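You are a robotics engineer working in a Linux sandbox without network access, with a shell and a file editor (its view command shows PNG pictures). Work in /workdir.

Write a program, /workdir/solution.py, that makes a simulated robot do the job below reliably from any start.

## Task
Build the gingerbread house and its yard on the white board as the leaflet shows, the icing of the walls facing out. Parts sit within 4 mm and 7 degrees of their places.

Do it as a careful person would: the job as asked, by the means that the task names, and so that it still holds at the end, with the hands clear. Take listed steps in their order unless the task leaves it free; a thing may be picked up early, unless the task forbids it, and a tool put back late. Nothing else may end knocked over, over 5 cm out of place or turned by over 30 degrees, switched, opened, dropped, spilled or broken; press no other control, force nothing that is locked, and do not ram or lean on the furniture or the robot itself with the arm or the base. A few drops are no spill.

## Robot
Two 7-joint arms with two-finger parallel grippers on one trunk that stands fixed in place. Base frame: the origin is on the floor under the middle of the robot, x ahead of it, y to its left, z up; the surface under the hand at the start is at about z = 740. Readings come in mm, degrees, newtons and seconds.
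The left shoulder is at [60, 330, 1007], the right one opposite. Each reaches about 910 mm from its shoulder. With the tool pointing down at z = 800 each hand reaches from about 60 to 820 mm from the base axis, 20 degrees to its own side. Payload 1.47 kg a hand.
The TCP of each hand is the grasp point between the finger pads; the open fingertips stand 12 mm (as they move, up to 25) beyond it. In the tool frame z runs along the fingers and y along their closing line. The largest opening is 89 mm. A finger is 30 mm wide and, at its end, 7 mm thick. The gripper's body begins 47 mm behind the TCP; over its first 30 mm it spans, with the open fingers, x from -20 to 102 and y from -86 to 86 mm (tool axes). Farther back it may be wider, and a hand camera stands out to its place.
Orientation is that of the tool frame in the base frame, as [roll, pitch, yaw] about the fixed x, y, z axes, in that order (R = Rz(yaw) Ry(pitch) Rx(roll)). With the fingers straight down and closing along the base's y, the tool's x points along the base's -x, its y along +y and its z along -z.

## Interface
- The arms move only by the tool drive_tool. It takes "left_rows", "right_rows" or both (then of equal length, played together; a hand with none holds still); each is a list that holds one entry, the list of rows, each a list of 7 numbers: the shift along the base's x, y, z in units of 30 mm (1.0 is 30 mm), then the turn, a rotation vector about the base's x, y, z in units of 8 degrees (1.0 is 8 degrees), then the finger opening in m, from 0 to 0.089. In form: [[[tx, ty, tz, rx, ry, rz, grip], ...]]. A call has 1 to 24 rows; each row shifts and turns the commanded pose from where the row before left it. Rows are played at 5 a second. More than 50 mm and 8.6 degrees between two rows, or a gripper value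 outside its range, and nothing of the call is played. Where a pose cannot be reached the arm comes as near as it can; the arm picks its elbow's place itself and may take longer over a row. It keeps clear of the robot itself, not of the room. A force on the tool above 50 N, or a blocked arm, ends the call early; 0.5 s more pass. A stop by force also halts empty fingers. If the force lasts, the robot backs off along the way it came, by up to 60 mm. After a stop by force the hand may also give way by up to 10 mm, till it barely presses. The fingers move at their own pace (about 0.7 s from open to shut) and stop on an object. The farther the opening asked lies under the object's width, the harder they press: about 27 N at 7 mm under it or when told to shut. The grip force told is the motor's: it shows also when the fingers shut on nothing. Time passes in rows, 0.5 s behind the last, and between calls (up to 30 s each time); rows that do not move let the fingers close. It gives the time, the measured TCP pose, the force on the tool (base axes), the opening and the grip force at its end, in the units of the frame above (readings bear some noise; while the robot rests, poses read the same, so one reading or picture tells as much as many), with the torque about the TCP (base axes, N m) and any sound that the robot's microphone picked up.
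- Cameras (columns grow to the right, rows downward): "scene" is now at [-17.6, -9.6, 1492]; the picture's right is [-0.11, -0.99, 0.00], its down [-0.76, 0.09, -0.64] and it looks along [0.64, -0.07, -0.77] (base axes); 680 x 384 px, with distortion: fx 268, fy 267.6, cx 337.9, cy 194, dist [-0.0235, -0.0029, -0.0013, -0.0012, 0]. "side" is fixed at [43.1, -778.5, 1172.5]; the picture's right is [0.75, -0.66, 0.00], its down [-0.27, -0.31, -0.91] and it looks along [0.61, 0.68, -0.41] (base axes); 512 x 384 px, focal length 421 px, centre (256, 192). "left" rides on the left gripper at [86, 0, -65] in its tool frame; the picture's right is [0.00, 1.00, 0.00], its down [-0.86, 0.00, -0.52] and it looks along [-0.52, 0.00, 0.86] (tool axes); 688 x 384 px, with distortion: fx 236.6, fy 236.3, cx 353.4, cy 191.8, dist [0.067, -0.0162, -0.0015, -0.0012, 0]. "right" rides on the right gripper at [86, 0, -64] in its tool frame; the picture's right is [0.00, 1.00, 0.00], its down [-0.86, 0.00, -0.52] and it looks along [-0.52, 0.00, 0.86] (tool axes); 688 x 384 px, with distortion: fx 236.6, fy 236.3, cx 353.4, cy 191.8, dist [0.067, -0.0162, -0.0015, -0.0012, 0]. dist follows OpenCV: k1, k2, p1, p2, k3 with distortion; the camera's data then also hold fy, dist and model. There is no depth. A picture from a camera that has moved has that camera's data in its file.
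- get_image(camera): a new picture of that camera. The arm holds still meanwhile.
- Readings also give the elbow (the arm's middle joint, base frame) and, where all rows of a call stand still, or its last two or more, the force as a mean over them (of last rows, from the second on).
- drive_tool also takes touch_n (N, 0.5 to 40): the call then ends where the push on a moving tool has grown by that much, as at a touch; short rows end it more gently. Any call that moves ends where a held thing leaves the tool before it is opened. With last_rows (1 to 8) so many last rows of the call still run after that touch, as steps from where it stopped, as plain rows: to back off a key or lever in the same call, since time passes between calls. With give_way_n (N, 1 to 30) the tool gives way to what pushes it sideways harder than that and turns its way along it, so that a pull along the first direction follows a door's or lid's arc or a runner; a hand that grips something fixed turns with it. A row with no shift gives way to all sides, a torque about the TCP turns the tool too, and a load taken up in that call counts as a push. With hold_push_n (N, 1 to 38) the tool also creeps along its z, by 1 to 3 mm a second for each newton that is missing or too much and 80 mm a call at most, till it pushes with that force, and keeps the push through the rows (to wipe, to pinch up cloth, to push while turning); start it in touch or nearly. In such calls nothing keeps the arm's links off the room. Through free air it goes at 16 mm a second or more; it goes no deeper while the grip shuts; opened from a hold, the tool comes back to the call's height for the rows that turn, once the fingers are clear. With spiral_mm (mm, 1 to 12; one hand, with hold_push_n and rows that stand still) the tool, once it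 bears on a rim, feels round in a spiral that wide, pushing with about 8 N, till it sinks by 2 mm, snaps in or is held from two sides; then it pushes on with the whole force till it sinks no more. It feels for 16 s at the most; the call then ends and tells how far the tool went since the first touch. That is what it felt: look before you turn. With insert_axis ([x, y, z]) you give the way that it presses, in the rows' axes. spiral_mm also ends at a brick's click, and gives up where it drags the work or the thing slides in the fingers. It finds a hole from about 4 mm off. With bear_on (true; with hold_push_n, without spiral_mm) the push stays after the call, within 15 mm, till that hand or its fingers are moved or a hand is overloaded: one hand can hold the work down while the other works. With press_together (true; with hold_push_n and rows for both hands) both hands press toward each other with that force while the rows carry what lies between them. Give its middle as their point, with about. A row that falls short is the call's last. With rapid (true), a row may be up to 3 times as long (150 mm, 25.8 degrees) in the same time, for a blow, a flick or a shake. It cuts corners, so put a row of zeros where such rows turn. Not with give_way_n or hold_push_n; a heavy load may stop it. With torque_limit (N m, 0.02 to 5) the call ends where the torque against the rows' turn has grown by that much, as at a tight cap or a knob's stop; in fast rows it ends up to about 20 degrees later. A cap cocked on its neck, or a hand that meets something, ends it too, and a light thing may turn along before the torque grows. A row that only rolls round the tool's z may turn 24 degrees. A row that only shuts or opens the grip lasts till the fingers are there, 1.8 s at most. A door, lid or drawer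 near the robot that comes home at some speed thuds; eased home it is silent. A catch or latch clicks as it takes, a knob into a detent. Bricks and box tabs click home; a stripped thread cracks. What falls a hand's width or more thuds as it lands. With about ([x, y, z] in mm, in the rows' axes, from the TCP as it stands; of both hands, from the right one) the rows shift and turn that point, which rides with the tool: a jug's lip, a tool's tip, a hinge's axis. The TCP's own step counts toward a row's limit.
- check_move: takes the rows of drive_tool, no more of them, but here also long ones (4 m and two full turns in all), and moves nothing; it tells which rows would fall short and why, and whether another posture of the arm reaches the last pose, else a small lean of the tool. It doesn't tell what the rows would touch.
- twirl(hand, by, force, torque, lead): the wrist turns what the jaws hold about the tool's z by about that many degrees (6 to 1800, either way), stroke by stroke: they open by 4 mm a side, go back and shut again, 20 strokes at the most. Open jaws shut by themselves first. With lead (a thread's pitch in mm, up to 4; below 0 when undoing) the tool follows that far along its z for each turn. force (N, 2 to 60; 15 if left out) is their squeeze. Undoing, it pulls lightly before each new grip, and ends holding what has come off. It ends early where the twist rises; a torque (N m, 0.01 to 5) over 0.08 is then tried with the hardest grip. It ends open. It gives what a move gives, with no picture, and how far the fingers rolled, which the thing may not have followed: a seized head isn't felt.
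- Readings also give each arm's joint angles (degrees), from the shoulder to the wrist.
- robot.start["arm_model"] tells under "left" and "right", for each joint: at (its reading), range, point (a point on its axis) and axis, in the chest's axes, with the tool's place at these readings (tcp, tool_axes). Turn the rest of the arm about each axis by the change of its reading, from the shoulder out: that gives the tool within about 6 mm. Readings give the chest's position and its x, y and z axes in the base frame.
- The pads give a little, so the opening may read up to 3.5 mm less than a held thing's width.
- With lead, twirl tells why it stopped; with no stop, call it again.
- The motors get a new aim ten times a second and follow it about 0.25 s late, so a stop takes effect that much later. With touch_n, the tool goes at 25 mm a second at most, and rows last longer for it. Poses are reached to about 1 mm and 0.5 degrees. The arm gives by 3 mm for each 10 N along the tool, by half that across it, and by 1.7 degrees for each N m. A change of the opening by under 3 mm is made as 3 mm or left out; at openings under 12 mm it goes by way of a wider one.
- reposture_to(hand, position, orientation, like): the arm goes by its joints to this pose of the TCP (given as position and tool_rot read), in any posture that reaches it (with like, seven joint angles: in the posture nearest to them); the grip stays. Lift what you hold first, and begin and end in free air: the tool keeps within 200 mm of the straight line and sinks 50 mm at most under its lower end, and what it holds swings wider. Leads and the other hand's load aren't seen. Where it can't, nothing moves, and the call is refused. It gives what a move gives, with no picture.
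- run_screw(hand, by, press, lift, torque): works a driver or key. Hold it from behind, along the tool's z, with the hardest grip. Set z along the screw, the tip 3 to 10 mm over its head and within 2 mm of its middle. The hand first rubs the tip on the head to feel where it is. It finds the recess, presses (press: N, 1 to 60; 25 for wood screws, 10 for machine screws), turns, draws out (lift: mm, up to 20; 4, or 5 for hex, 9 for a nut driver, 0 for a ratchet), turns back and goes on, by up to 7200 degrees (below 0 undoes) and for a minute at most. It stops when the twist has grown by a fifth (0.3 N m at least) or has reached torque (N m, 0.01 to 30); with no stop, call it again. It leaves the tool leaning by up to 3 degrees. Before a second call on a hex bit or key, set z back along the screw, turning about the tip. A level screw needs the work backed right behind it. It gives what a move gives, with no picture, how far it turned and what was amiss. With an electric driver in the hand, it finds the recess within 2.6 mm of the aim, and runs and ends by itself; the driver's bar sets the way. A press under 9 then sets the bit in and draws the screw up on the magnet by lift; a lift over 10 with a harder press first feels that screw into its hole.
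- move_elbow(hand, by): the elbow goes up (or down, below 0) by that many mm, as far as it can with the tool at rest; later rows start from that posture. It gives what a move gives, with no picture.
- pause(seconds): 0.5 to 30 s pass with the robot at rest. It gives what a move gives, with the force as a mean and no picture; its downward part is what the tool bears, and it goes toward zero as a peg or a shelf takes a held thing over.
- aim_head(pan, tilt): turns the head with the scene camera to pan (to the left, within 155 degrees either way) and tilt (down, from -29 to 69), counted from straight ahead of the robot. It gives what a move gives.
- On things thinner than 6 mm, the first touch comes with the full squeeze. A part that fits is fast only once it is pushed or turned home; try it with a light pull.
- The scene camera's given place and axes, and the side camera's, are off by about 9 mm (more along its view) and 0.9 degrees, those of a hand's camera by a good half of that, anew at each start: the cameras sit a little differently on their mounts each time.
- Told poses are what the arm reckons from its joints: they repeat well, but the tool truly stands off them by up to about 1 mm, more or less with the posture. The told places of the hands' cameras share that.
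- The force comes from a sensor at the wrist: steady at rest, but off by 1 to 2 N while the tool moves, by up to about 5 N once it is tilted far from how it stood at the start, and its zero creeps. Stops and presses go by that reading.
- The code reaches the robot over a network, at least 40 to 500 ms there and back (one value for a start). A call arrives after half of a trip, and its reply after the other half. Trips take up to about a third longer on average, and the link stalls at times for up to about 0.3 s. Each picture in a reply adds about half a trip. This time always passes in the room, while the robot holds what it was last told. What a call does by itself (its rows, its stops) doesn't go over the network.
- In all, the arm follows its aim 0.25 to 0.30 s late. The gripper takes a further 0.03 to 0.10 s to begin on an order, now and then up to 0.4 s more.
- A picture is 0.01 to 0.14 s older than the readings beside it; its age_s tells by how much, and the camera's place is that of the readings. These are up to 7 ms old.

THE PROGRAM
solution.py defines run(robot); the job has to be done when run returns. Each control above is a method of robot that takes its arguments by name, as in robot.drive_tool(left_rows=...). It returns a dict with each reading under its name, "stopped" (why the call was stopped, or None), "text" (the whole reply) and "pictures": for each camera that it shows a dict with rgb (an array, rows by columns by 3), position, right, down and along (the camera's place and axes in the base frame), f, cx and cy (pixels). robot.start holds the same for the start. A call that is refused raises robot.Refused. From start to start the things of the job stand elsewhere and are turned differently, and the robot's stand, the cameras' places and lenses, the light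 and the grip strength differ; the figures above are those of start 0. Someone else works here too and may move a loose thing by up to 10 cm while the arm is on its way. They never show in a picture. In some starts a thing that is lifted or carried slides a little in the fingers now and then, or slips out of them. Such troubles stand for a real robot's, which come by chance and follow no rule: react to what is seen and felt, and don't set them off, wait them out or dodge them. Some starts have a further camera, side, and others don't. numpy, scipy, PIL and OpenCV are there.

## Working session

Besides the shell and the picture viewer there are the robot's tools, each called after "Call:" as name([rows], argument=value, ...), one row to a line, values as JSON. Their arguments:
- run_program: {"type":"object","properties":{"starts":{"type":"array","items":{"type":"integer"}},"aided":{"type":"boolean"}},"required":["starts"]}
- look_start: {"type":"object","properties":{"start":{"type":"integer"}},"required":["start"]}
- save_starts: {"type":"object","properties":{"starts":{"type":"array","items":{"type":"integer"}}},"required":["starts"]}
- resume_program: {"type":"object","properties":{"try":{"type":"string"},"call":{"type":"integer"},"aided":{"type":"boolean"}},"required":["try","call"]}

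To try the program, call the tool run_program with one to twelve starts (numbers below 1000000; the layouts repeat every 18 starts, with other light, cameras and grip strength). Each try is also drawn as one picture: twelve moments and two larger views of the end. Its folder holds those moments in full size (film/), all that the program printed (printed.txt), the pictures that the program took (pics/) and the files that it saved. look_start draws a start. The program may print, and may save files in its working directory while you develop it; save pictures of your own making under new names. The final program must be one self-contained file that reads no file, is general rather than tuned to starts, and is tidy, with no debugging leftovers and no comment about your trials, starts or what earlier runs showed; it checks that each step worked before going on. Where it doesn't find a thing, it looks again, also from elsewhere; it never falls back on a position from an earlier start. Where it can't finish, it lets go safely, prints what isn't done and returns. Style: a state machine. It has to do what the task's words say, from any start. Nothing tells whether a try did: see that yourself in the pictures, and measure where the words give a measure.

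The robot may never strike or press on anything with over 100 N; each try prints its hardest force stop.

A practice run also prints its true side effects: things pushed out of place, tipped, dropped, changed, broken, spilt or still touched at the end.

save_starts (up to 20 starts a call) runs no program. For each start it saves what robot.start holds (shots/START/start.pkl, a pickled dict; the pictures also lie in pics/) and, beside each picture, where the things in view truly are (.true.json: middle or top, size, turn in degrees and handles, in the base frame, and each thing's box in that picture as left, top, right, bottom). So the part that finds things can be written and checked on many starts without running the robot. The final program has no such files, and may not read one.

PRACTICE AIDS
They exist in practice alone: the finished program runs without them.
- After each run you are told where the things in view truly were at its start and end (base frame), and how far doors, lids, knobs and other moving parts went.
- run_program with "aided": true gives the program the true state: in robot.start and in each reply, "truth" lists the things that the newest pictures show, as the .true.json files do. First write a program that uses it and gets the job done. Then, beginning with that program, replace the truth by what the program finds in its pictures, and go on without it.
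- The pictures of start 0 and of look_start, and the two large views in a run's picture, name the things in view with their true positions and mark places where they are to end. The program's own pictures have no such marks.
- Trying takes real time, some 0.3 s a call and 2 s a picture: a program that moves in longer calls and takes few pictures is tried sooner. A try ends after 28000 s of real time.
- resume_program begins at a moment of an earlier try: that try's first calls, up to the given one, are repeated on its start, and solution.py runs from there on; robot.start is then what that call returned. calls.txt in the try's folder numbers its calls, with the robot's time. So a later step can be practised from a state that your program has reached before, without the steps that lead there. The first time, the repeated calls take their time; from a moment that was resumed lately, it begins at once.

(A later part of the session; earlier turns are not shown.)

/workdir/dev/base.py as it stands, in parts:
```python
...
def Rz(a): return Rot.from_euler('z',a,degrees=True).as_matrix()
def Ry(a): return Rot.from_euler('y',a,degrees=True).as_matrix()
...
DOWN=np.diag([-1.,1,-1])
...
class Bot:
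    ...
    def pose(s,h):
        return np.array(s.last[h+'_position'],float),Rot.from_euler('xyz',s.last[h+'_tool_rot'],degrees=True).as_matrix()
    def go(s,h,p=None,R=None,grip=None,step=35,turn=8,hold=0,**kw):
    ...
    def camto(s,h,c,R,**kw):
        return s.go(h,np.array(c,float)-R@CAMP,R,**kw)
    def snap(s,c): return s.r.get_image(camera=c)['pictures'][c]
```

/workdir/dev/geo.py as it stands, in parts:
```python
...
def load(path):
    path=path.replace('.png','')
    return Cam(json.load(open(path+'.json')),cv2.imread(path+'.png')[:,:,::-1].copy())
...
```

View /workdir/runs/004_start9/film.png

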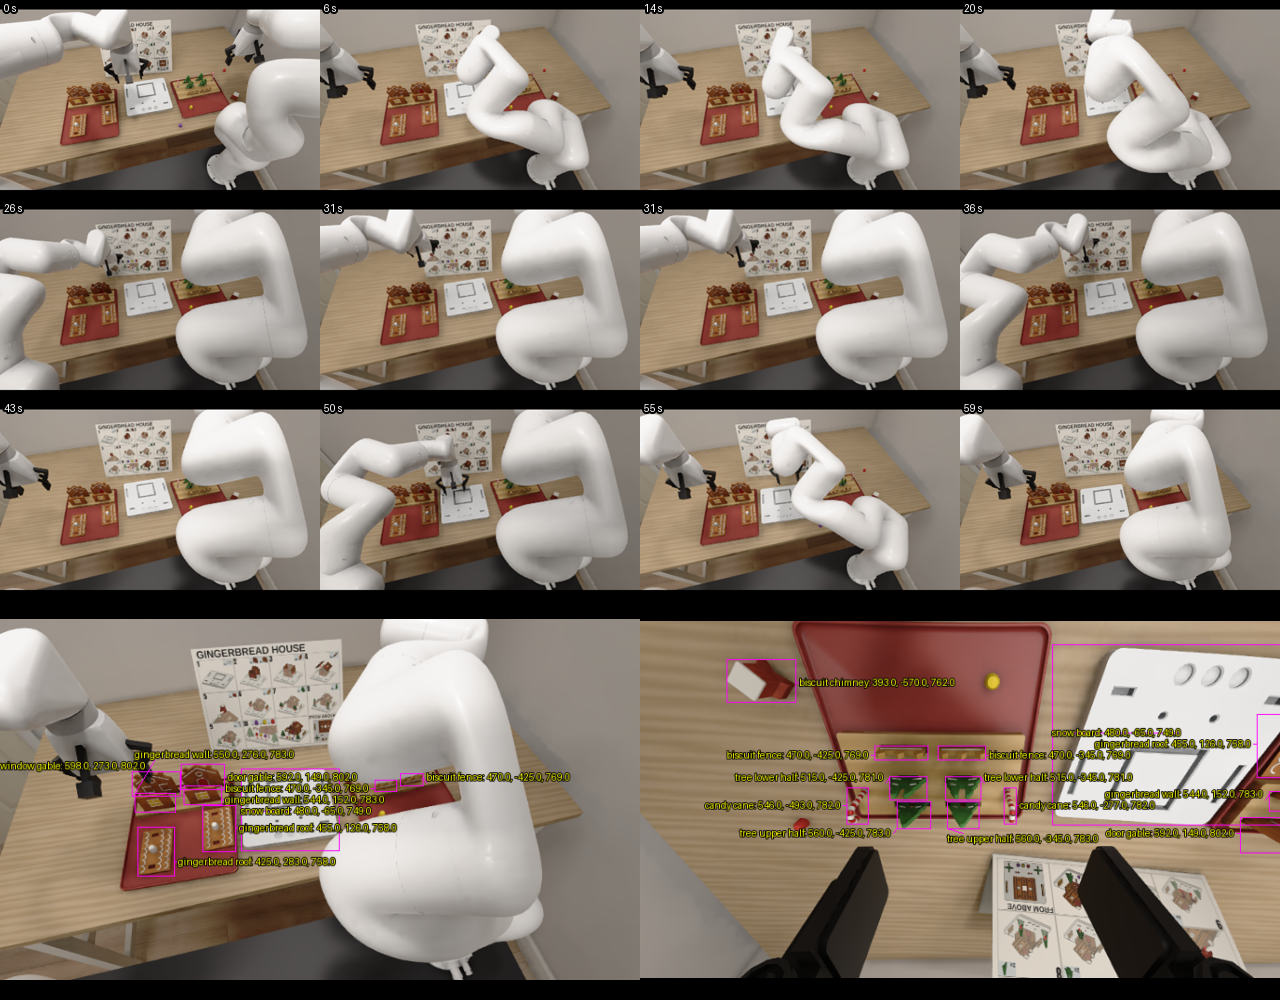

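```bash
cd /workdir/dev; ls ../runs/004_start9/pics/*.png | xargs -n1 basename | tr '\n' ' '; head -c 2000 ../runs/004_start9/printed.txt; cat > mont.py <<'EOF'
import sys,cv2,numpy as np,glob,os
def mont(files,cols=2,flip=True,out='/workdir/pics/t.png',scale=1,crop=None):
    ims=[]
    for f in files:
        im=cv2.imread(f)
        if crop: im=im[crop[1]:crop[3],crop[0]:crop[2]]
        if flip: im=im[::-1,::-1].copy()
        if scale!=1: im=cv2.resize(im,None,fx=scale,fy=scale,interpolation=cv2.INTER_CUBIC if scale>1 else cv2.INTER_AREA)
        im=im.copy();cv2.putText(im,os.path.basename(f)[:-4],(3,14),0,.5,(0,255,255),1)
        ims.append(im)
    h=max(i.shape[0] for i in ims);w=max(i.shape[1] for i in ims)
    rows=(len(ims)+cols-1)//cols
    o=np.zeros((rows*h,cols*w,3),np.uint8)
    for k,i in enumerate(ims): o[k//cols*h:k//cols*h+i.shape[0],k%cols*w:k%cols*w+i.shape[1]]=i
    cv2.imwrite(out,o)
EOF
python3 -c "
from mont import *
fs=[f for f in sorted(glob.glob('../runs/004_start9/pics/*.png')) if '/000' not in f]
mont(fs[:6],out='../pics/a.png');mont(fs[6:12],out='../pics/b.png');mont(fs[12:],out='../pics/c.png')"
```

```text
000_left.png 000_right.png 000_scene.png 000_side.png 004_right.png 006_right.png 008_right.png 012_right.png 014_right.png 016_right.png 022_left.png 024_left.png 026_left.png 030_left.png 033_left.png 035_left.png 040_left.png 043_left.png 047_right.png 049_right.png left go [ 430.  300. 1050.] err [-0.9  0.3 -0.9] [-0.1  0.   0. ] F [-0.1, 0.1, 0.0] op 89.0 J [14.0, -21.4, -7.9, 124.5, -2.8, 76.8, -172.8]
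right go [ 687.8 -230.   853.9] err [-0.1  0.7  0.1] [-0.1  0.3 -0.2] F [-0.1, 0.2, 0.1] op 89.0 J [-111.0, -55.4, 110.0, 106.7, 75.2, 40.7, 146.0]
right go [ 722.7 -230.   929.2] err [-0.1 -0.4  0.5] [-0.2 -0.4  0.1] F [0.0, 0.2, -0.1] op 89.0 J [-110.5, -53.3, 105.5, 103.0, 75.7, 38.3, 145.3]
right go [ 744.3 -230.  1010. ] err [ 0.  -0.3 -0.1] [0.3 0.1 0.1] F [0.1, 0.4, -0.4] op 89.0 J [-108.7, -50.5, 101.0, 100.6, 77.5, 34.5, 144.0]
right go [ 640. -230. 1000.] err [-0.3 -0.1 -0.4] [ 0.1 -0.2  0.2] F [-0.3, 0.2, 0.1] op 89.0 J [-93.2, -46.1, 86.8, 111.8, 59.8, 52.4, 153.1]
right go [ 703.2 -120.   853.9] err [ 0.3 -0.7  0.4] [ 0.   0.2 -0.3] F [-0.1, 0.5, 0.1] op 89.0 J [-107.2, -62.7, 109.6, 95.6, 71.2, 44.0, 162.5]
right go [ 738.1 -120.   929.2] err [-0.5 -0.4  1. ] [-0.  -0.  -0.1] F [-0.3, 0.6, -0.1] op 89.0 J [-107.8, -61.3, 105.0, 91.5, 70.6, 42.2, 163.0]
right go [ 759.7 -120.  1010. ] err [ 0.9  0.5 -1.3] [ 0.  -0.1  0.1] F [0.1, 0.3, -0.1] op 89.0 J [-106.8, -59.8, 100.8, 89.3, 72.0, 37.1, 162.1]
right go [ 640. -120. 1000.] err [-0.5  0.1 -0.7] [-0.2 -0.2  0.2] F [0.3, 0.4, 0.0] op 89.0 J [-89.3, -51.3, 90.0, 104.1, 57.9, 54.6, 167.1]
right go [ 450. -330. 1030.] err [-0.8  0.7  0.1] [-0.2  0.2  0. ] F [-0.1, 0.3, 0.2] op 89.0 J [-76.5, -41.2, 57.7, 121.7, 33.8, 84.6, 149.7]
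left go [731.2  80.  853.9] err [ 0.4 -0.3  0. ] [0.1 0.  0. ] F [0.3, -0.1, 0.1] op 89.0 J [25.5, 40.1, -4.5, 88.4, -16.0, 27.5, -144.6]
left go [766.1  80.  929.2] err [-0.8  0.2 -0.1] [-0.  -0.2  0. ] F [0.1, -0.2, 0.1] op 89.0 J [28.0, 37.7, -8.8, 84.1, -16.8, 26.6, -144.5]
left go [ 787.7   80.  1010. ] err [0.  0.3 0.3] [0. 0. 0.] F [-0.1, 0.2, 0.1] op 89.0 J [30.0, 34.6, -12.4, 81.4, -21.9, 23.9, -140.7]
left go [ 640.   80. 1000.] err [ 0.1 -0.2 -0.7] [-0.4 -0.1 -0.1] F [0.3, -0.1, -0.1] op 89.0 J [30.5, 13.9, -4.8, 103.4, -16.1, 39.
```

View /workdir/pics/a.png

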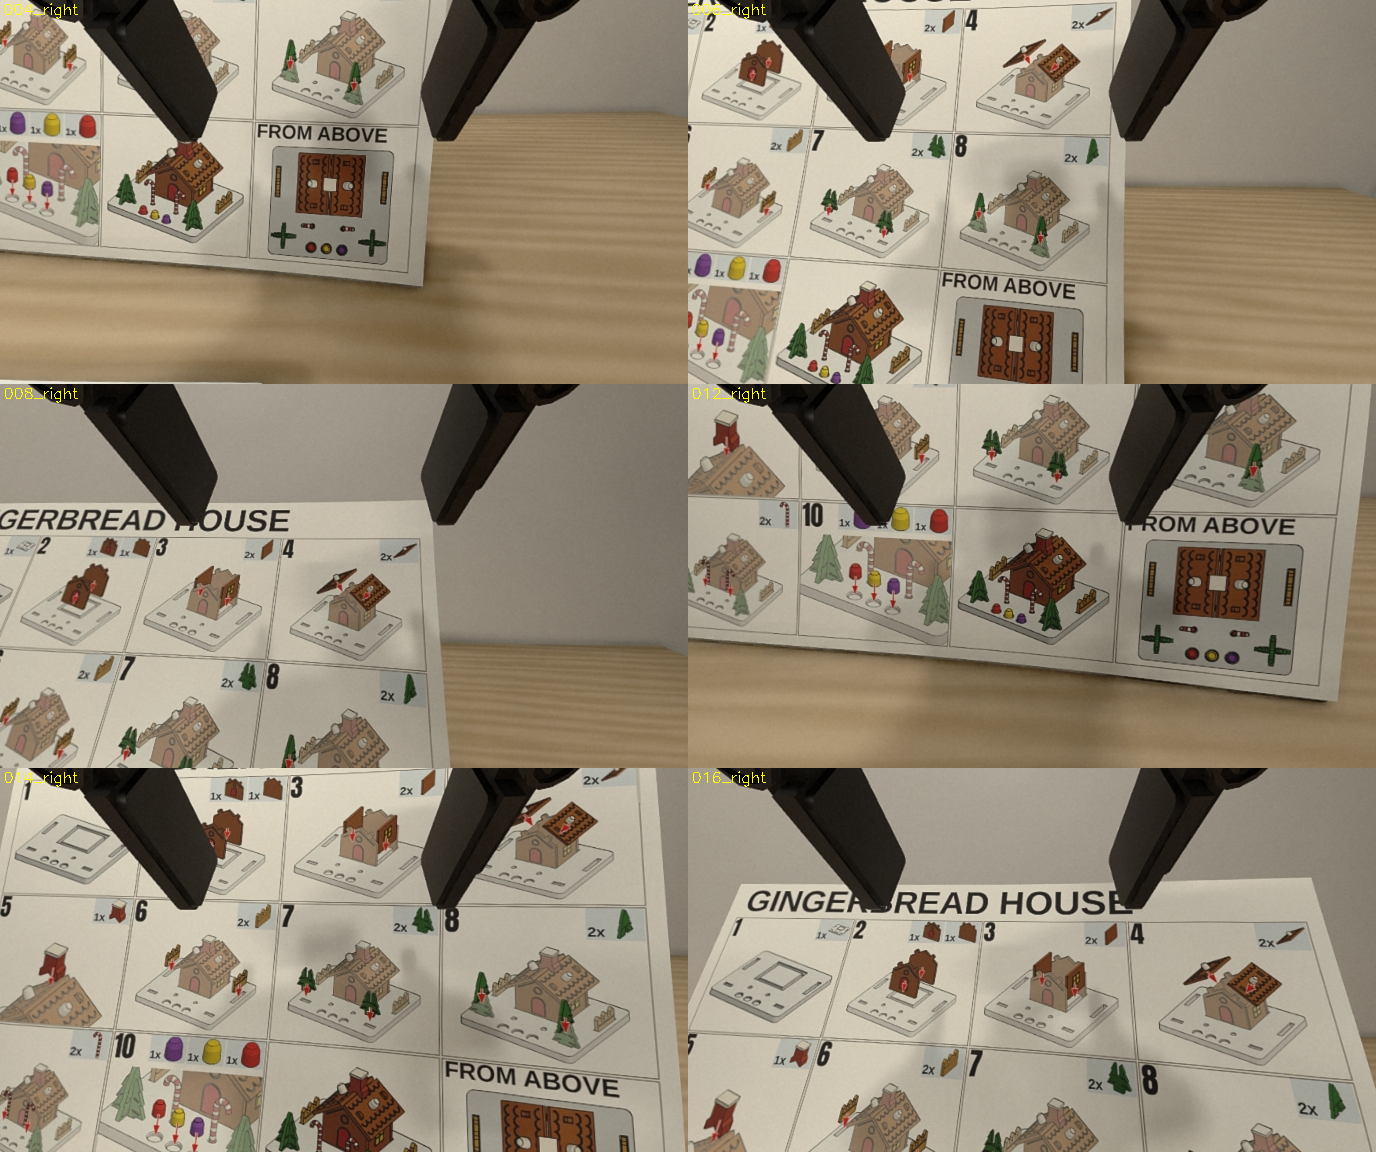

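View /workdir/pics/b.png

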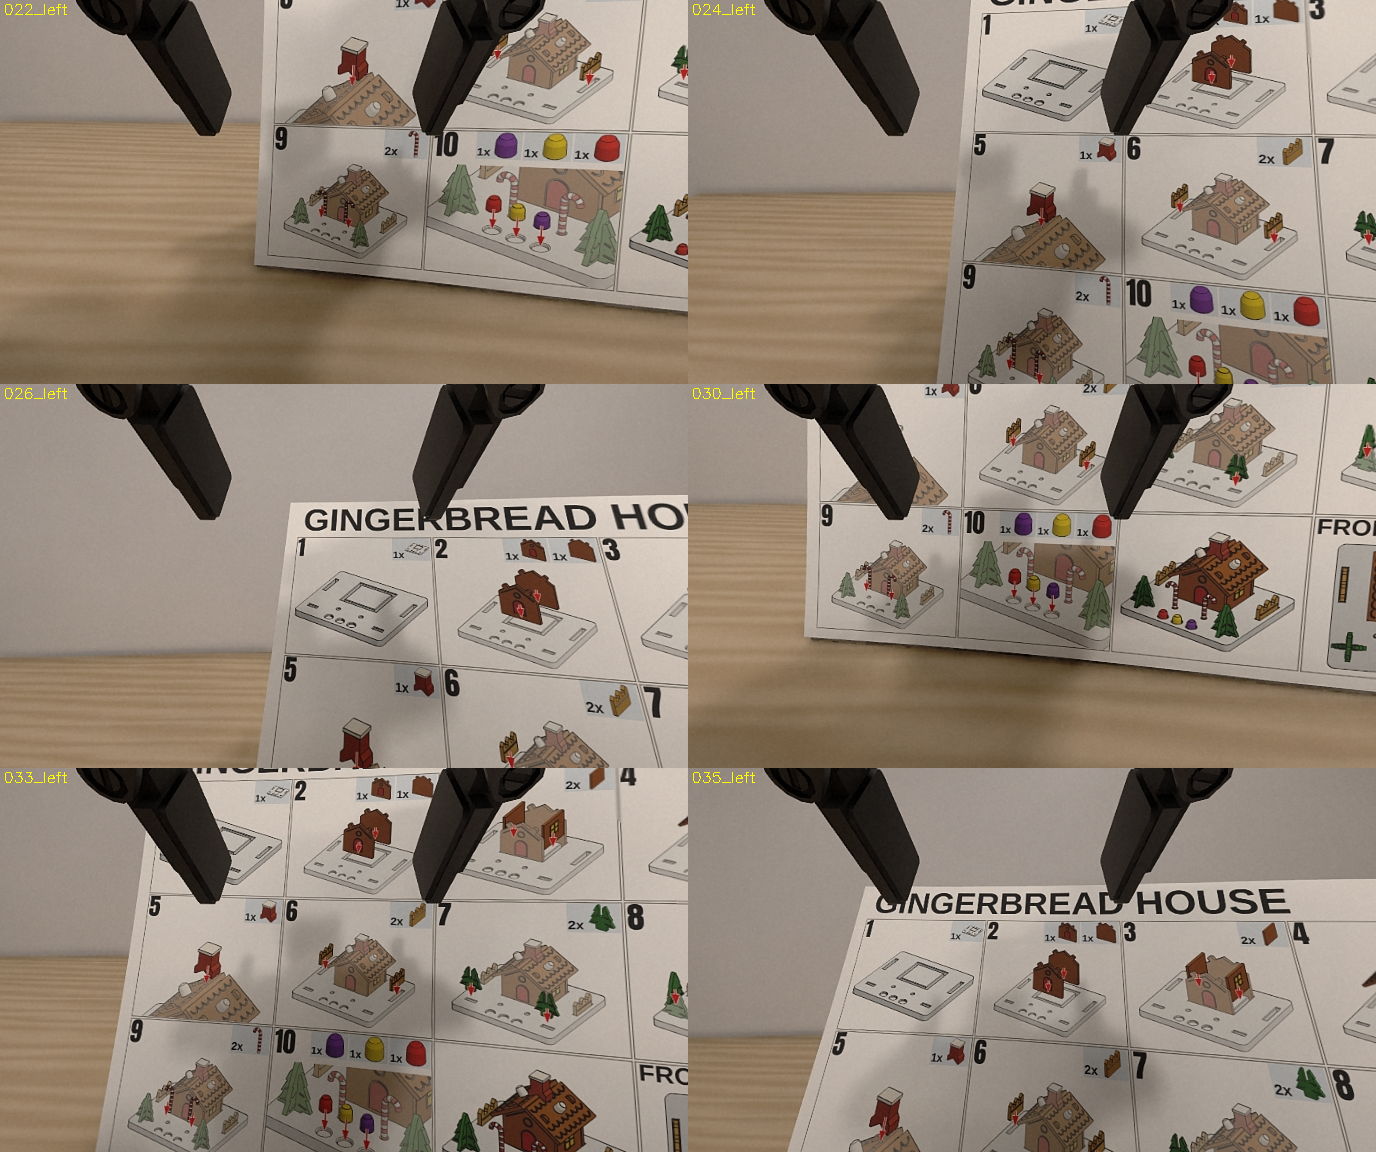

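View /workdir/pics/c.png

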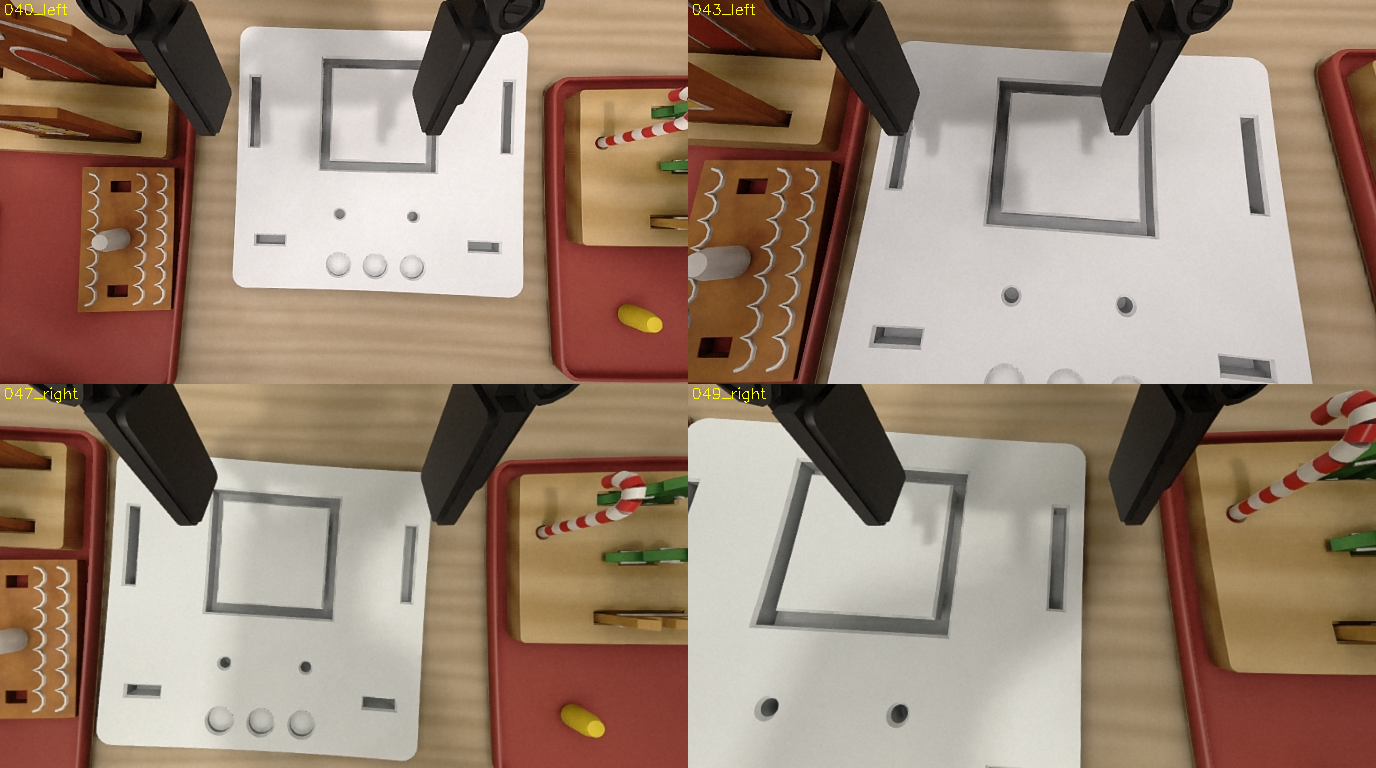

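```bash
cd /workdir/dev; python3 -c "
import cv2,numpy as np
def g(n): return cv2.imread('../runs/004_start9/pics/'+n+'.png')[::-1,::-1]
def z(im,x0,y0,x1,y1): return cv2.resize(im[y0:y1,x0:x1],(700,600),interpolation=cv2.INTER_CUBIC)
a=z(g('012_right'),435,140,630,300);b=z(g('012_right'),260,130,440,280);c=z(g('022_left'),425,130,625,295);d=z(g('016_right'),450,160,640,310)
cv2.imwrite('../pics/t.png',np.clip(np.vstack([np.hstack([a,b]),np.hstack([c,d])])*1.3,0,255))
a=z(g('022_left'),280,20,420,130);b=z(g('014_right'),450,170,640,310);c=z(g('014_right'),270,150,440,280);d=z(g('024_left'),470,150,620,280)
cv2.imwrite('../pics/a.png',np.clip(np.vstack([np.hstack([a,b]),np.hstack([c,d])])*1.3,0,255))
"
```

```text
[ WARN:0@0.135] global loadsave.cpp:1063 imwrite_ Unsupported depth image for selected encoder is fallbacked to CV_8U.
```

View /workdir/pics/t.png

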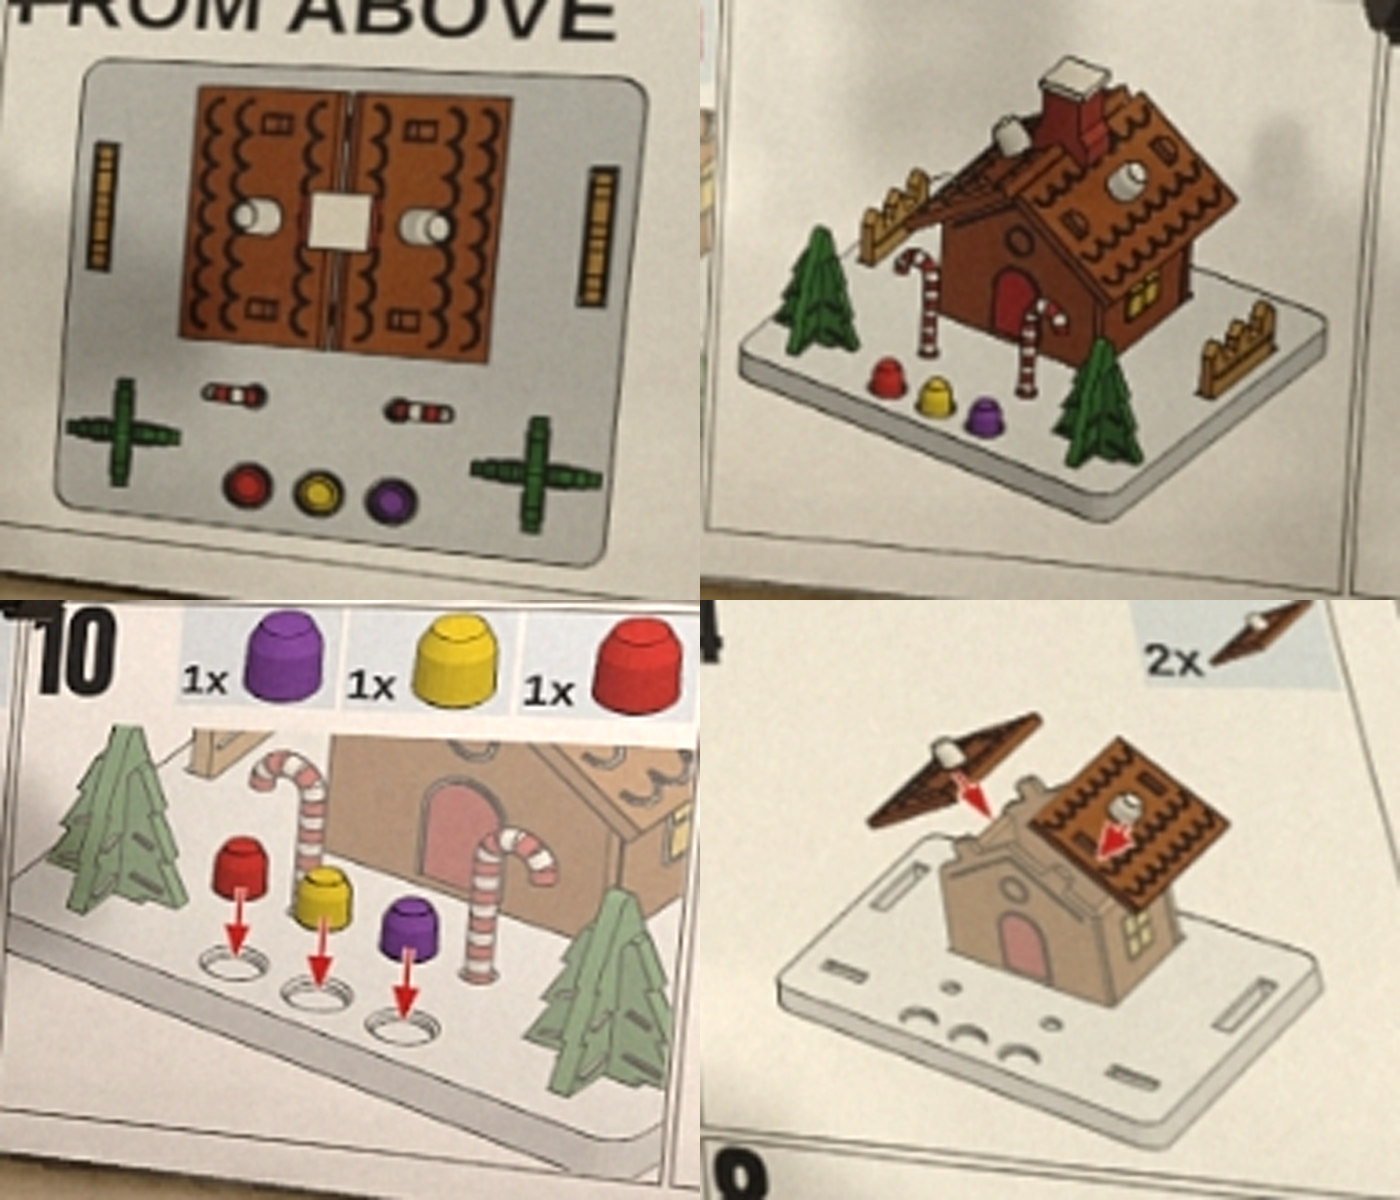

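View /workdir/pics/a.png

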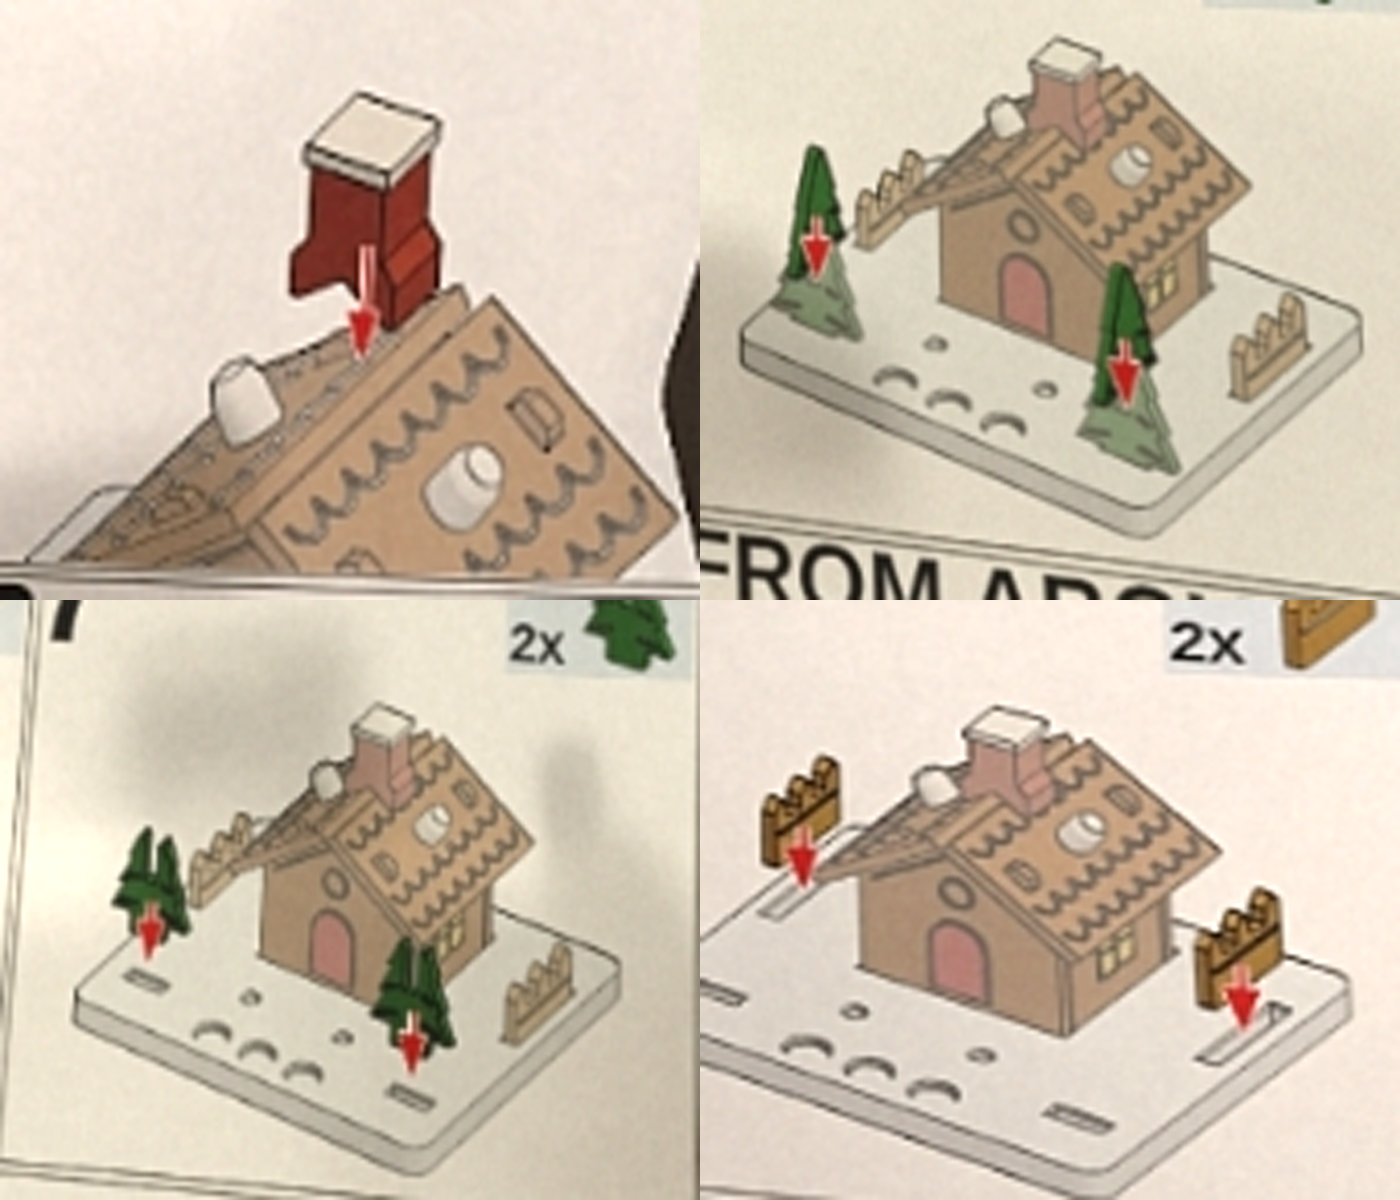

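```bash
cd /workdir/dev; cat > t1.py <<'EOF'
from geo import *
for s in range(18):
    st=pickle.load(open(f'../shots/{s}/start.pkl','rb'))
    o=[]
    for c in ('left','right','scene'):
        p=st['pictures'][c]; g=cv2.cvtColor(p['rgb'],cv2.COLOR_RGB2GRAY).astype(np.float32)
        gx=np.hypot(cv2.Sobel(g,-1,1,0),cv2.Sobel(g,-1,0,1)); g2=cv2.GaussianBlur(g,(0,0),1.5); gy=np.hypot(cv2.Sobel(g2,-1,1,0),cv2.Sobel(g2,-1,0,1))
        o.append('%s f%.0f c%.0f,%.0f k%.3f sh%.2f m%.0f'%(c[0],p['f'],p['cx'],p['cy'],p['dist'][0],np.percentile(gx,99.7)/np.percentile(gy,99.7),g.mean()))
    from scipy.spatial.transform import Rotation as Rot
    h='left';R=Rot.from_euler('xyz',st[h+'_tool_rot'],degrees=True).as_matrix()
    print(s,' | '.join(o),((st['pictures'][h]['position']-np.array(st[h+'_position']))@R).round(1),(np.array(st['pictures'][h]['along'])@R).round(3),np.round(st['pictures']['scene']['position']),np.round(st['right_joint angles']).astype(int),st['pictures']['left']['rgb'].shape)
EOF
python3 t1.py
```

```text
0 l f237 c353,192 k0.067 sh2.03 m121 | r f237 c353,192 k0.067 sh1.64 m116 | s f268 c338,194 k-0.024 sh1.98 m139 [ 86.4   1.1 -64.8] [-0.518 -0.001  0.856] [ -18.  -10. 1492.] [-60 -30  41 120  19  84 155] (384, 688, 3)
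1 l f237 c353,192 k0.067 sh2.13 m163 | r f237 c353,192 k0.067 sh1.62 m111 | s f272 c338,194 k-0.024 sh2.08 m145 [ 85.9  -0.7 -65. ] [-0.516  0.     0.857] [ -20.    6. 1488.] [  77  -33  -64  125  -31   73 -153] (384, 688, 3)
2 l f237 c353,192 k0.067 sh1.82 m126 | r f237 c353,192 k0.067 sh1.57 m125 | s f305 c338,194 k-0.024 sh2.44 m134 [ 85.4   0.5 -64.8] [-0.517 -0.001  0.856] [-1.800e+01  1.000e+00  1.491e+03] [  78  -37  -44  120  -24   88 -139] (384, 688, 3)
3 l f237 c353,192 k0.067 sh2.14 m137 | r f237 c353,192 k0.067 sh1.72 m111 | s f301 c338,194 k-0.024 sh2.43 m107 [ 85.2  -1.2 -65.3] [-0.517 -0.     0.856] [-1.300e+01  1.000e+00  1.498e+03] [ -53   40   85   96  -41   82 -143] (384, 688, 3)
4 l f237 c353,192 k0.067 sh2.05 m144 | r f237 c353,192 k0.067 sh1.91 m131 | s f334 c338,194 k-0.024 sh2.20 m137 [ 85.9  -1.1 -65. ] [-0.519  0.001  0.854] [ -17.    4. 1492.] [  76  -38  -44  124  -25   86 -139] (384, 688, 3)
5 l f237 c353,192 k0.067 sh1.80 m145 | r f237 c353,192 k0.067 sh2.00 m136 | s f310 c338,194 k-0.024 sh2.35 m159 [ 85.3   0.7 -65. ] [-0.519 -0.001  0.855] [ -20.   -6. 1488.] [  76  -40  -42  121  -25   91 -139] (384, 688, 3)
6 l f237 c353,192 k0.067 sh1.91 m135 | r f237 c353,192 k0.067 sh1.88 m150 | s f267 c338,194 k-0.024 sh2.31 m137 [ 87.6   0.4 -64.9] [-0.517 -0.002  0.856] [ -19.    8. 1490.] [ -56   40   85   99  -40   80 -144] (384, 688, 3)
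7 l f237 c353,192 k0.067 sh2.12 m141 | r f237 c353,192 k0.067 sh1.65 m151 | s f313 c338,194 k-0.024 sh2.34 m132 [ 86.7  -0.9 -64.9] [-0.518  0.     0.855] [ -17.    3. 1492.] [  89  -52  -57  126  -41   88 -134] (384, 688, 3)
8 l f237 c353,192 k0.067 sh2.23 m132 | r f237 c353,192 k0.067 sh2.04 m118 | s f288 c338,194 k-0.024 sh2.03 m122 [ 84.3  -0.1 -62.7] [-0.517  0.001  0.856] [ -24.  -15. 1485.] [  74  -44  -40  122  -27   94 -139] (384, 688, 3)
9 l f237 c353,192 k0.067 sh2.28 m121 | r f237 c353,192 k0.067 sh1.91 m124 | s f340 c338,194 k-0.024 sh2.08 m145 [ 87.4  -0.2 -65. ] [-0.516 -0.     0.857] [ -25.  -19. 1485.] [-72 -17  42 124  12  70 144] (384, 688, 3)
10 l f237 c353,192 k0.067 sh1.68 m143 | r f237 c353,192 k0.067 sh1.75 m123 | s f340 c338,194 k-0.024 sh2.02 m124 [ 87.3  -0.6 -65. ] [-0.517 -0.     0.856] [ -21.  -15. 1488.] [-66 -16  53 118  13  72 162] (384, 688, 3)
11 l f237 c353,192 k0.067 sh1.83 m142 | r f237 c353,192 k0.067 sh1.50 m139 | s f260 c338,194 k-0.024 sh2.05 m141 [ 88.6   0.1 -64.5] [-0.516 -0.001  0.857] [ -20.    3. 1488.] [ -81   28   99  108  -28   78 -154] (384, 688, 3)
12 l f237 c353,192 k0.067 sh1.85 m134 | r f237 c353,192 k0.067 sh1.87 m121 | s f316 c338,194 k-0.024 sh2.16 m135 [ 85.2  -0.8 -65.3] [-0.517  0.     0.856] [-2.100e+01  1.000e+00  1.487e+03] [  74  -41  -42  124  -26   89 -139] (384, 688, 3)
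13 l f237 c353,192 k0.067 sh1.99 m121 | r f237 c353,192 k0.067 sh1.77 m110 | s f278 c338,194 k-0.024 sh2.25 m141 [ 87.6   0.7 -65. ] [-0.518  0.001  0.856] [ -18.    9. 1491.] [  80  -33  -45  119  -23   86 -139] (384, 688, 3)
14 l f237 c353,192 k0.067 sh1.70 m124 | r f237 c353,192 k0.067 sh1.83 m119 | s f261 c338,194 k-0.024 sh2.25 m152 [ 85.6  -0.7 -65.1] [-0.516  0.     0.856] [ -19.   -7. 1490.] [-64 -38  50 124  28  84 156] (384, 688, 3)
15 l f237 c353,192 k0.067 sh2.00 m131 | r f237 c353,192 k0.067 sh1.66 m126 | s f268 c338,194 k-0.024 sh1.87 m141 [ 87.2  -0.5 -65.1] [-0.517 -0.001  0.856] [ -16.    2. 1494.] [ -56   40   85   99  -40   80 -144] (384, 688, 3)
16 l f237 c353,192 k0.067 sh1.86 m150 | r f237 c353,192 k0.067 sh1.57 m121 | s f316 c338,194 k-0.024 sh2.30 m144 [ 85.5   1.2 -65.2] [-0.517 -0.001  0.856] [ -20.    5. 1488.] [  92  -42  -55  117  -34   90 -135] (384, 688, 3)
17 l f237 c353,192 k0.067 sh1.74 m133 | r f237 c353,192 k0.067 sh2.09 m116 | s f259 c338,194 k-0.024 sh1.90 m137 [ 85.7   0.4 -65. ] [-0.518 -0.001  0.855] [ -20.   -6. 1489.] [-63 -32  34 126  18  83 144] (384, 688, 3)
```

```bash
cd /workdir/dev; cat >> base.py <<'EOF'
class Kin:
    def __init__(s,start,h):
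        m=start['arm_model'][h]; c=np.array(start['chest position'],float)
        s.at=np.array(m['at']); s.pt=np.array(m['point'])+c; s.ax=np.array(m['axis']); s.ax/=np.linalg.norm(s.ax,axis=1,keepdims=True)
        s.tcp=np.array(m['tcp'])+c; s.R=np.array(m['tool_axes']).T; s.lim=np.array(m['range'])
    def fk(s,q):
        R=np.eye(3);t=np.zeros(3);P=[];A=[]
        for i in range(7):
            p=R@s.pt[i]+t;a=R@s.ax[i];P.append(p);A.append(a)
            Q=cv2.Rodrigues(a*np.radians(q[i]-s.at[i]))[0]
            R=Q@R;t=Q@(t-p)+p
        return R@s.tcp+t,R@s.R,np.array(P),np.array(A)
    def ik(s,p,R,q0,pref=None):
        q=np.array(q0,float)
        for k in range(200):
            pp,RR,P,A=s.fk(q)
            e=np.r_[(p-pp)/300,cv2.Rodrigues(R@RR.T)[0].ravel()]
            J=np.c_[np.cross(A,pp-P)/300,A].T
            Ji=J.T@np.linalg.inv(J@J.T+1e-4*np.eye(6))
            d=Ji@e
            if k<150: d+=(np.eye(7)-Ji@J)@(np.radians(-q*[0,0,1,0,1,0,0])*.3)
            d*=min(1,.2/max(1e-9,np.abs(d).max()))
            q=np.clip(q+np.degrees(d),s.lim[:,0]+2,s.lim[:,1]-2)
        return q,np.linalg.norm(e)*300
def rpy(R): return [float(x) for x in Rot.from_matrix(R).as_euler('xyz',degrees=True)]
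def lookat(along,down):
    a=np.array(along,float);a/=np.linalg.norm(a);d=np.array(down,float);d-=a*(a@d);d/=np.linalg.norm(d)
    z=.856*a-.517*d;x=-.517*a-.856*d
    z/=np.linalg.norm(z);x/=np.linalg.norm(x)
    return np.c_[x,np.cross(z,x),z]
EOF
cat > t1.py <<'EOF'
from base import *
import pickle
np.set_printoptions(suppress=True,precision=1)
st=pickle.load(open('../shots/8/start.pkl','rb'))
for h,sg in(('left',1),('right',-1)):
    k=Kin(st,h)
    print(k.fk(np.zeros(7))[2],k.fk(np.zeros(7))[3].round(2),k.fk(np.zeros(7))[0],k.fk(np.zeros(7))[1])
    for psi in (0,90,180,270):
        print(h,psi,k.ik(np.array([450,sg*250,1000.]),Rz(psi)@DOWN,[0,0,0,90,0,80,0]))
EOF
python3 t1.py
```

```text
[[  60.3  330.1 1007. ]
 [  60.3  330.1 1007. ]
 [  60.3  330.1 1300. ]
 [ 112.8  330.1 1300. ]
 [  35.3  330.1 1642.5]
 [  35.3  330.1 1642.5]
 [ -40.7  330.1 1739.6]] [[ 0.  0. -1.]
 [-0.  1.  0.]
 [-0. -0. -1.]
 [ 0.  1.  0.]
 [ 0.  0. -1.]
 [ 0.  1.  0.]
 [ 0. -0. -1.]] [ -40.7  330.1 1889.4] [[-1. -0. -0.]
 [ 0. -1.  0.]
 [-0.  0.  1.]]
left 0 (array([-48.3, -25.8,  51.6, 126.1,  21.1,  71.8, 173. ]), np.float64(2.550216991955277))
left 90 (array([ 11.6, -14.9,   0. , 127. ,  -0. ,  67.9, -78.4]), np.float64(1.1368683772161603e-13))
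left 180 (array([ 11.6, -14.9,   0. , 127. ,  -0. ,  67.9,  11.6]), np.float64(0.0))
left 270 (array([ 11.6, -14.9,   0. , 127. ,  -0. ,  67.9, 101.6]), np.float64(3.410605131648481e-13))
[[  60.3 -329.9 1007. ]
 [  60.3 -329.9 1007. ]
 [  60.3 -329.9 1300. ]
 [ 112.9 -329.9 1300. ]
 [  35.4 -329.9 1642.5]
 [  35.4 -329.9 1642.5]
 [ -40.6 -329.9 1739.4]] [[ 0.  0.  1.]
 [-0.  1.  0.]
 [ 0.  0.  1.]
 [-0.  1. -0.]
 [ 0.  0.  1.]
 [-0.  1. -0.]
 [-0.  0.  1.]] [ -40.7 -329.9 1889.2] [[-1.  0. -0.]
 [-0. -1.  0.]
 [-0.  0.  1.]]
right 0 (array([-48.3, -25.8,  51.6, 126.1,  21.1,  71.8, 173. ]), np.float64(2.562291921003308))
right 90 (array([ 11.6, -14.9,  -0. , 127. ,   0. ,  67.9, 101.6]), np.float64(4.98798976161204e-13))
right 180 (array([ 11.6, -14.9,   0. , 127. ,  -0. ,  67.9,  11.6]), np.float64(3.26540580689313e-13))
right 270 (array([ 11.6, -14.9,   0. , 127. ,  -0. ,  67.9, -78.4]), np.float64(0.0))
```

```bash
cd /workdir/dev; cat > ex1.py <<'EOF'
def run(robot):
    b=Bot(robot); K={h:Kin(robot.start,h) for h in('left','right')}
    def rep(h,p,R):
        q,e=K[h].ik(np.array(p,float),R,[0,0,0,90,0,80,0])
        b.last=robot.reposture_to(hand=h,position=[float(x) for x in p],orientation=rpy(R),like=[float(x) for x in q])
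        print('rep',h,q.round(0),round(e,1),b.last[h+'_joint angles'],b.last[h+'_position'],b.last['stopped'],b.last['time'])
    T={}
    for t in robot.start['truth']: T.setdefault(t['name'],[]).append(t)
    print(robot.start['truth'][0])
    home={'left':[400,380,1020],'right':[400,-380,1020]}
    rep('right',home['right'],Rz(180)@DOWN); rep('left',home['left'],Rz(180)@DOWN)
    b.snap('scene')
    B=np.array([568,-29,758.])
    for h,sg in(('left',1),('right',-1)):
        for psi,tilt,d in ((90,0,230),(135,10,200),(180,0,230),(180,20,200),(225,10,200),(270,0,230),(270,20,200)):
            R=Rz(psi)@Ry(tilt)@DOWN; ax=R@np.array([-.517,0,.856])
            b.camto(h,B-ax*d,R); b.snap(h)
        b.go(h,[480,0,1000],Rz(180)@DOWN)
        b.go(h,home[h],Rz(180)@DOWN)
    def viewer(v,z=930,d=190):
        sg=1 if v=='right' else -1
        R=lookat([0,sg,0],[0,0,1]); b.camto(v,[450,20*sg-sg*d,z],R)
    # gripper
    b.go('right',[450,-250,1000],Rz(90)@DOWN); viewer('right',980,230)
    b.go('left',[450,20,960],Rz(90)@DOWN)
    for g in (89,50,25,12,0):
        b.go('left',grip=g,hold=4); b.snap('right'); b.snap('left')
    b.go('left',R=Rz(180)@DOWN); b.snap('right')
    viewer('right',1080,260); b.snap('right')
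    b.go('left',R=Rz(90)@DOWN); b.snap('right')
    viewer('right')
    def show(h,p,psi,op,shut,z=930,back=True):
        v='right' if h=='left' else 'left'; sg=1 if h=='left' else -1
        p=np.array(p,float); R=Rz(psi)@DOWN
        b.go(h,[p[0],p[1],950],R,grip=op); b.go(h,p+[0,0,50],R); b.snap(h)
        b.go(h,p,R,step=10,touch_n=8); b.snap(h)
        b.go(h,grip=shut,hold=3); print('grip',b.last[h+'_gripper_force'],b.last[h+'_opening']); p1,R1=b.pose(h)
        b.snap(h)
        b.go(h,p1+[0,0,20],R1,step=5); b.go(h,[p[0],p[1],960],R1)
        for a in ((180,135,90,0) if h=='left' else (180,225,270,360)):
            b.go(h,[450,20*sg,960],Rz(a)@DOWN); b.snap(v)
        b.snap(h)
        b.go(h,R=Rz(90 if h=='left' else 270)@DOWN);b.go(h,R=Rz(180)@DOWN)
        b.go(h,[p[0],p[1],960],R1); b.go(h,p1+[0,0,20],R1); b.go(h,p1+[0,0,1],R1,step=4,touch_n=6)
        b.go(h,grip=op,hold=2); b.go(h,[p[0],p[1],950],R1,step=20)
    show('left',[619,218,852],80,28,0)
    show('left',[572,227,817],80,28,0)
    show('left',[470,371,782],170,40,10)
    b.go('right',home['right'],Rz(180)@DOWN,grip=89)
    b.go('left',[450,250,1000],Rz(180)@DOWN,grip=89);b.go('left',[450,250,1000],Rz(270)@DOWN,grip=89); viewer('left',925,170)
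    show('right',[520,-295,795],90,28,0)
    show('right',[565,-295,812],90,28,0)
    show('right',[610,-295,818],90,28,0)
    show('right',[596,-227,815],180,28,0)
    show('right',[483,-544,788],109,50,20)
EOF
cat base.py ex1.py > ../solution.py
```

```text
(no output)
```

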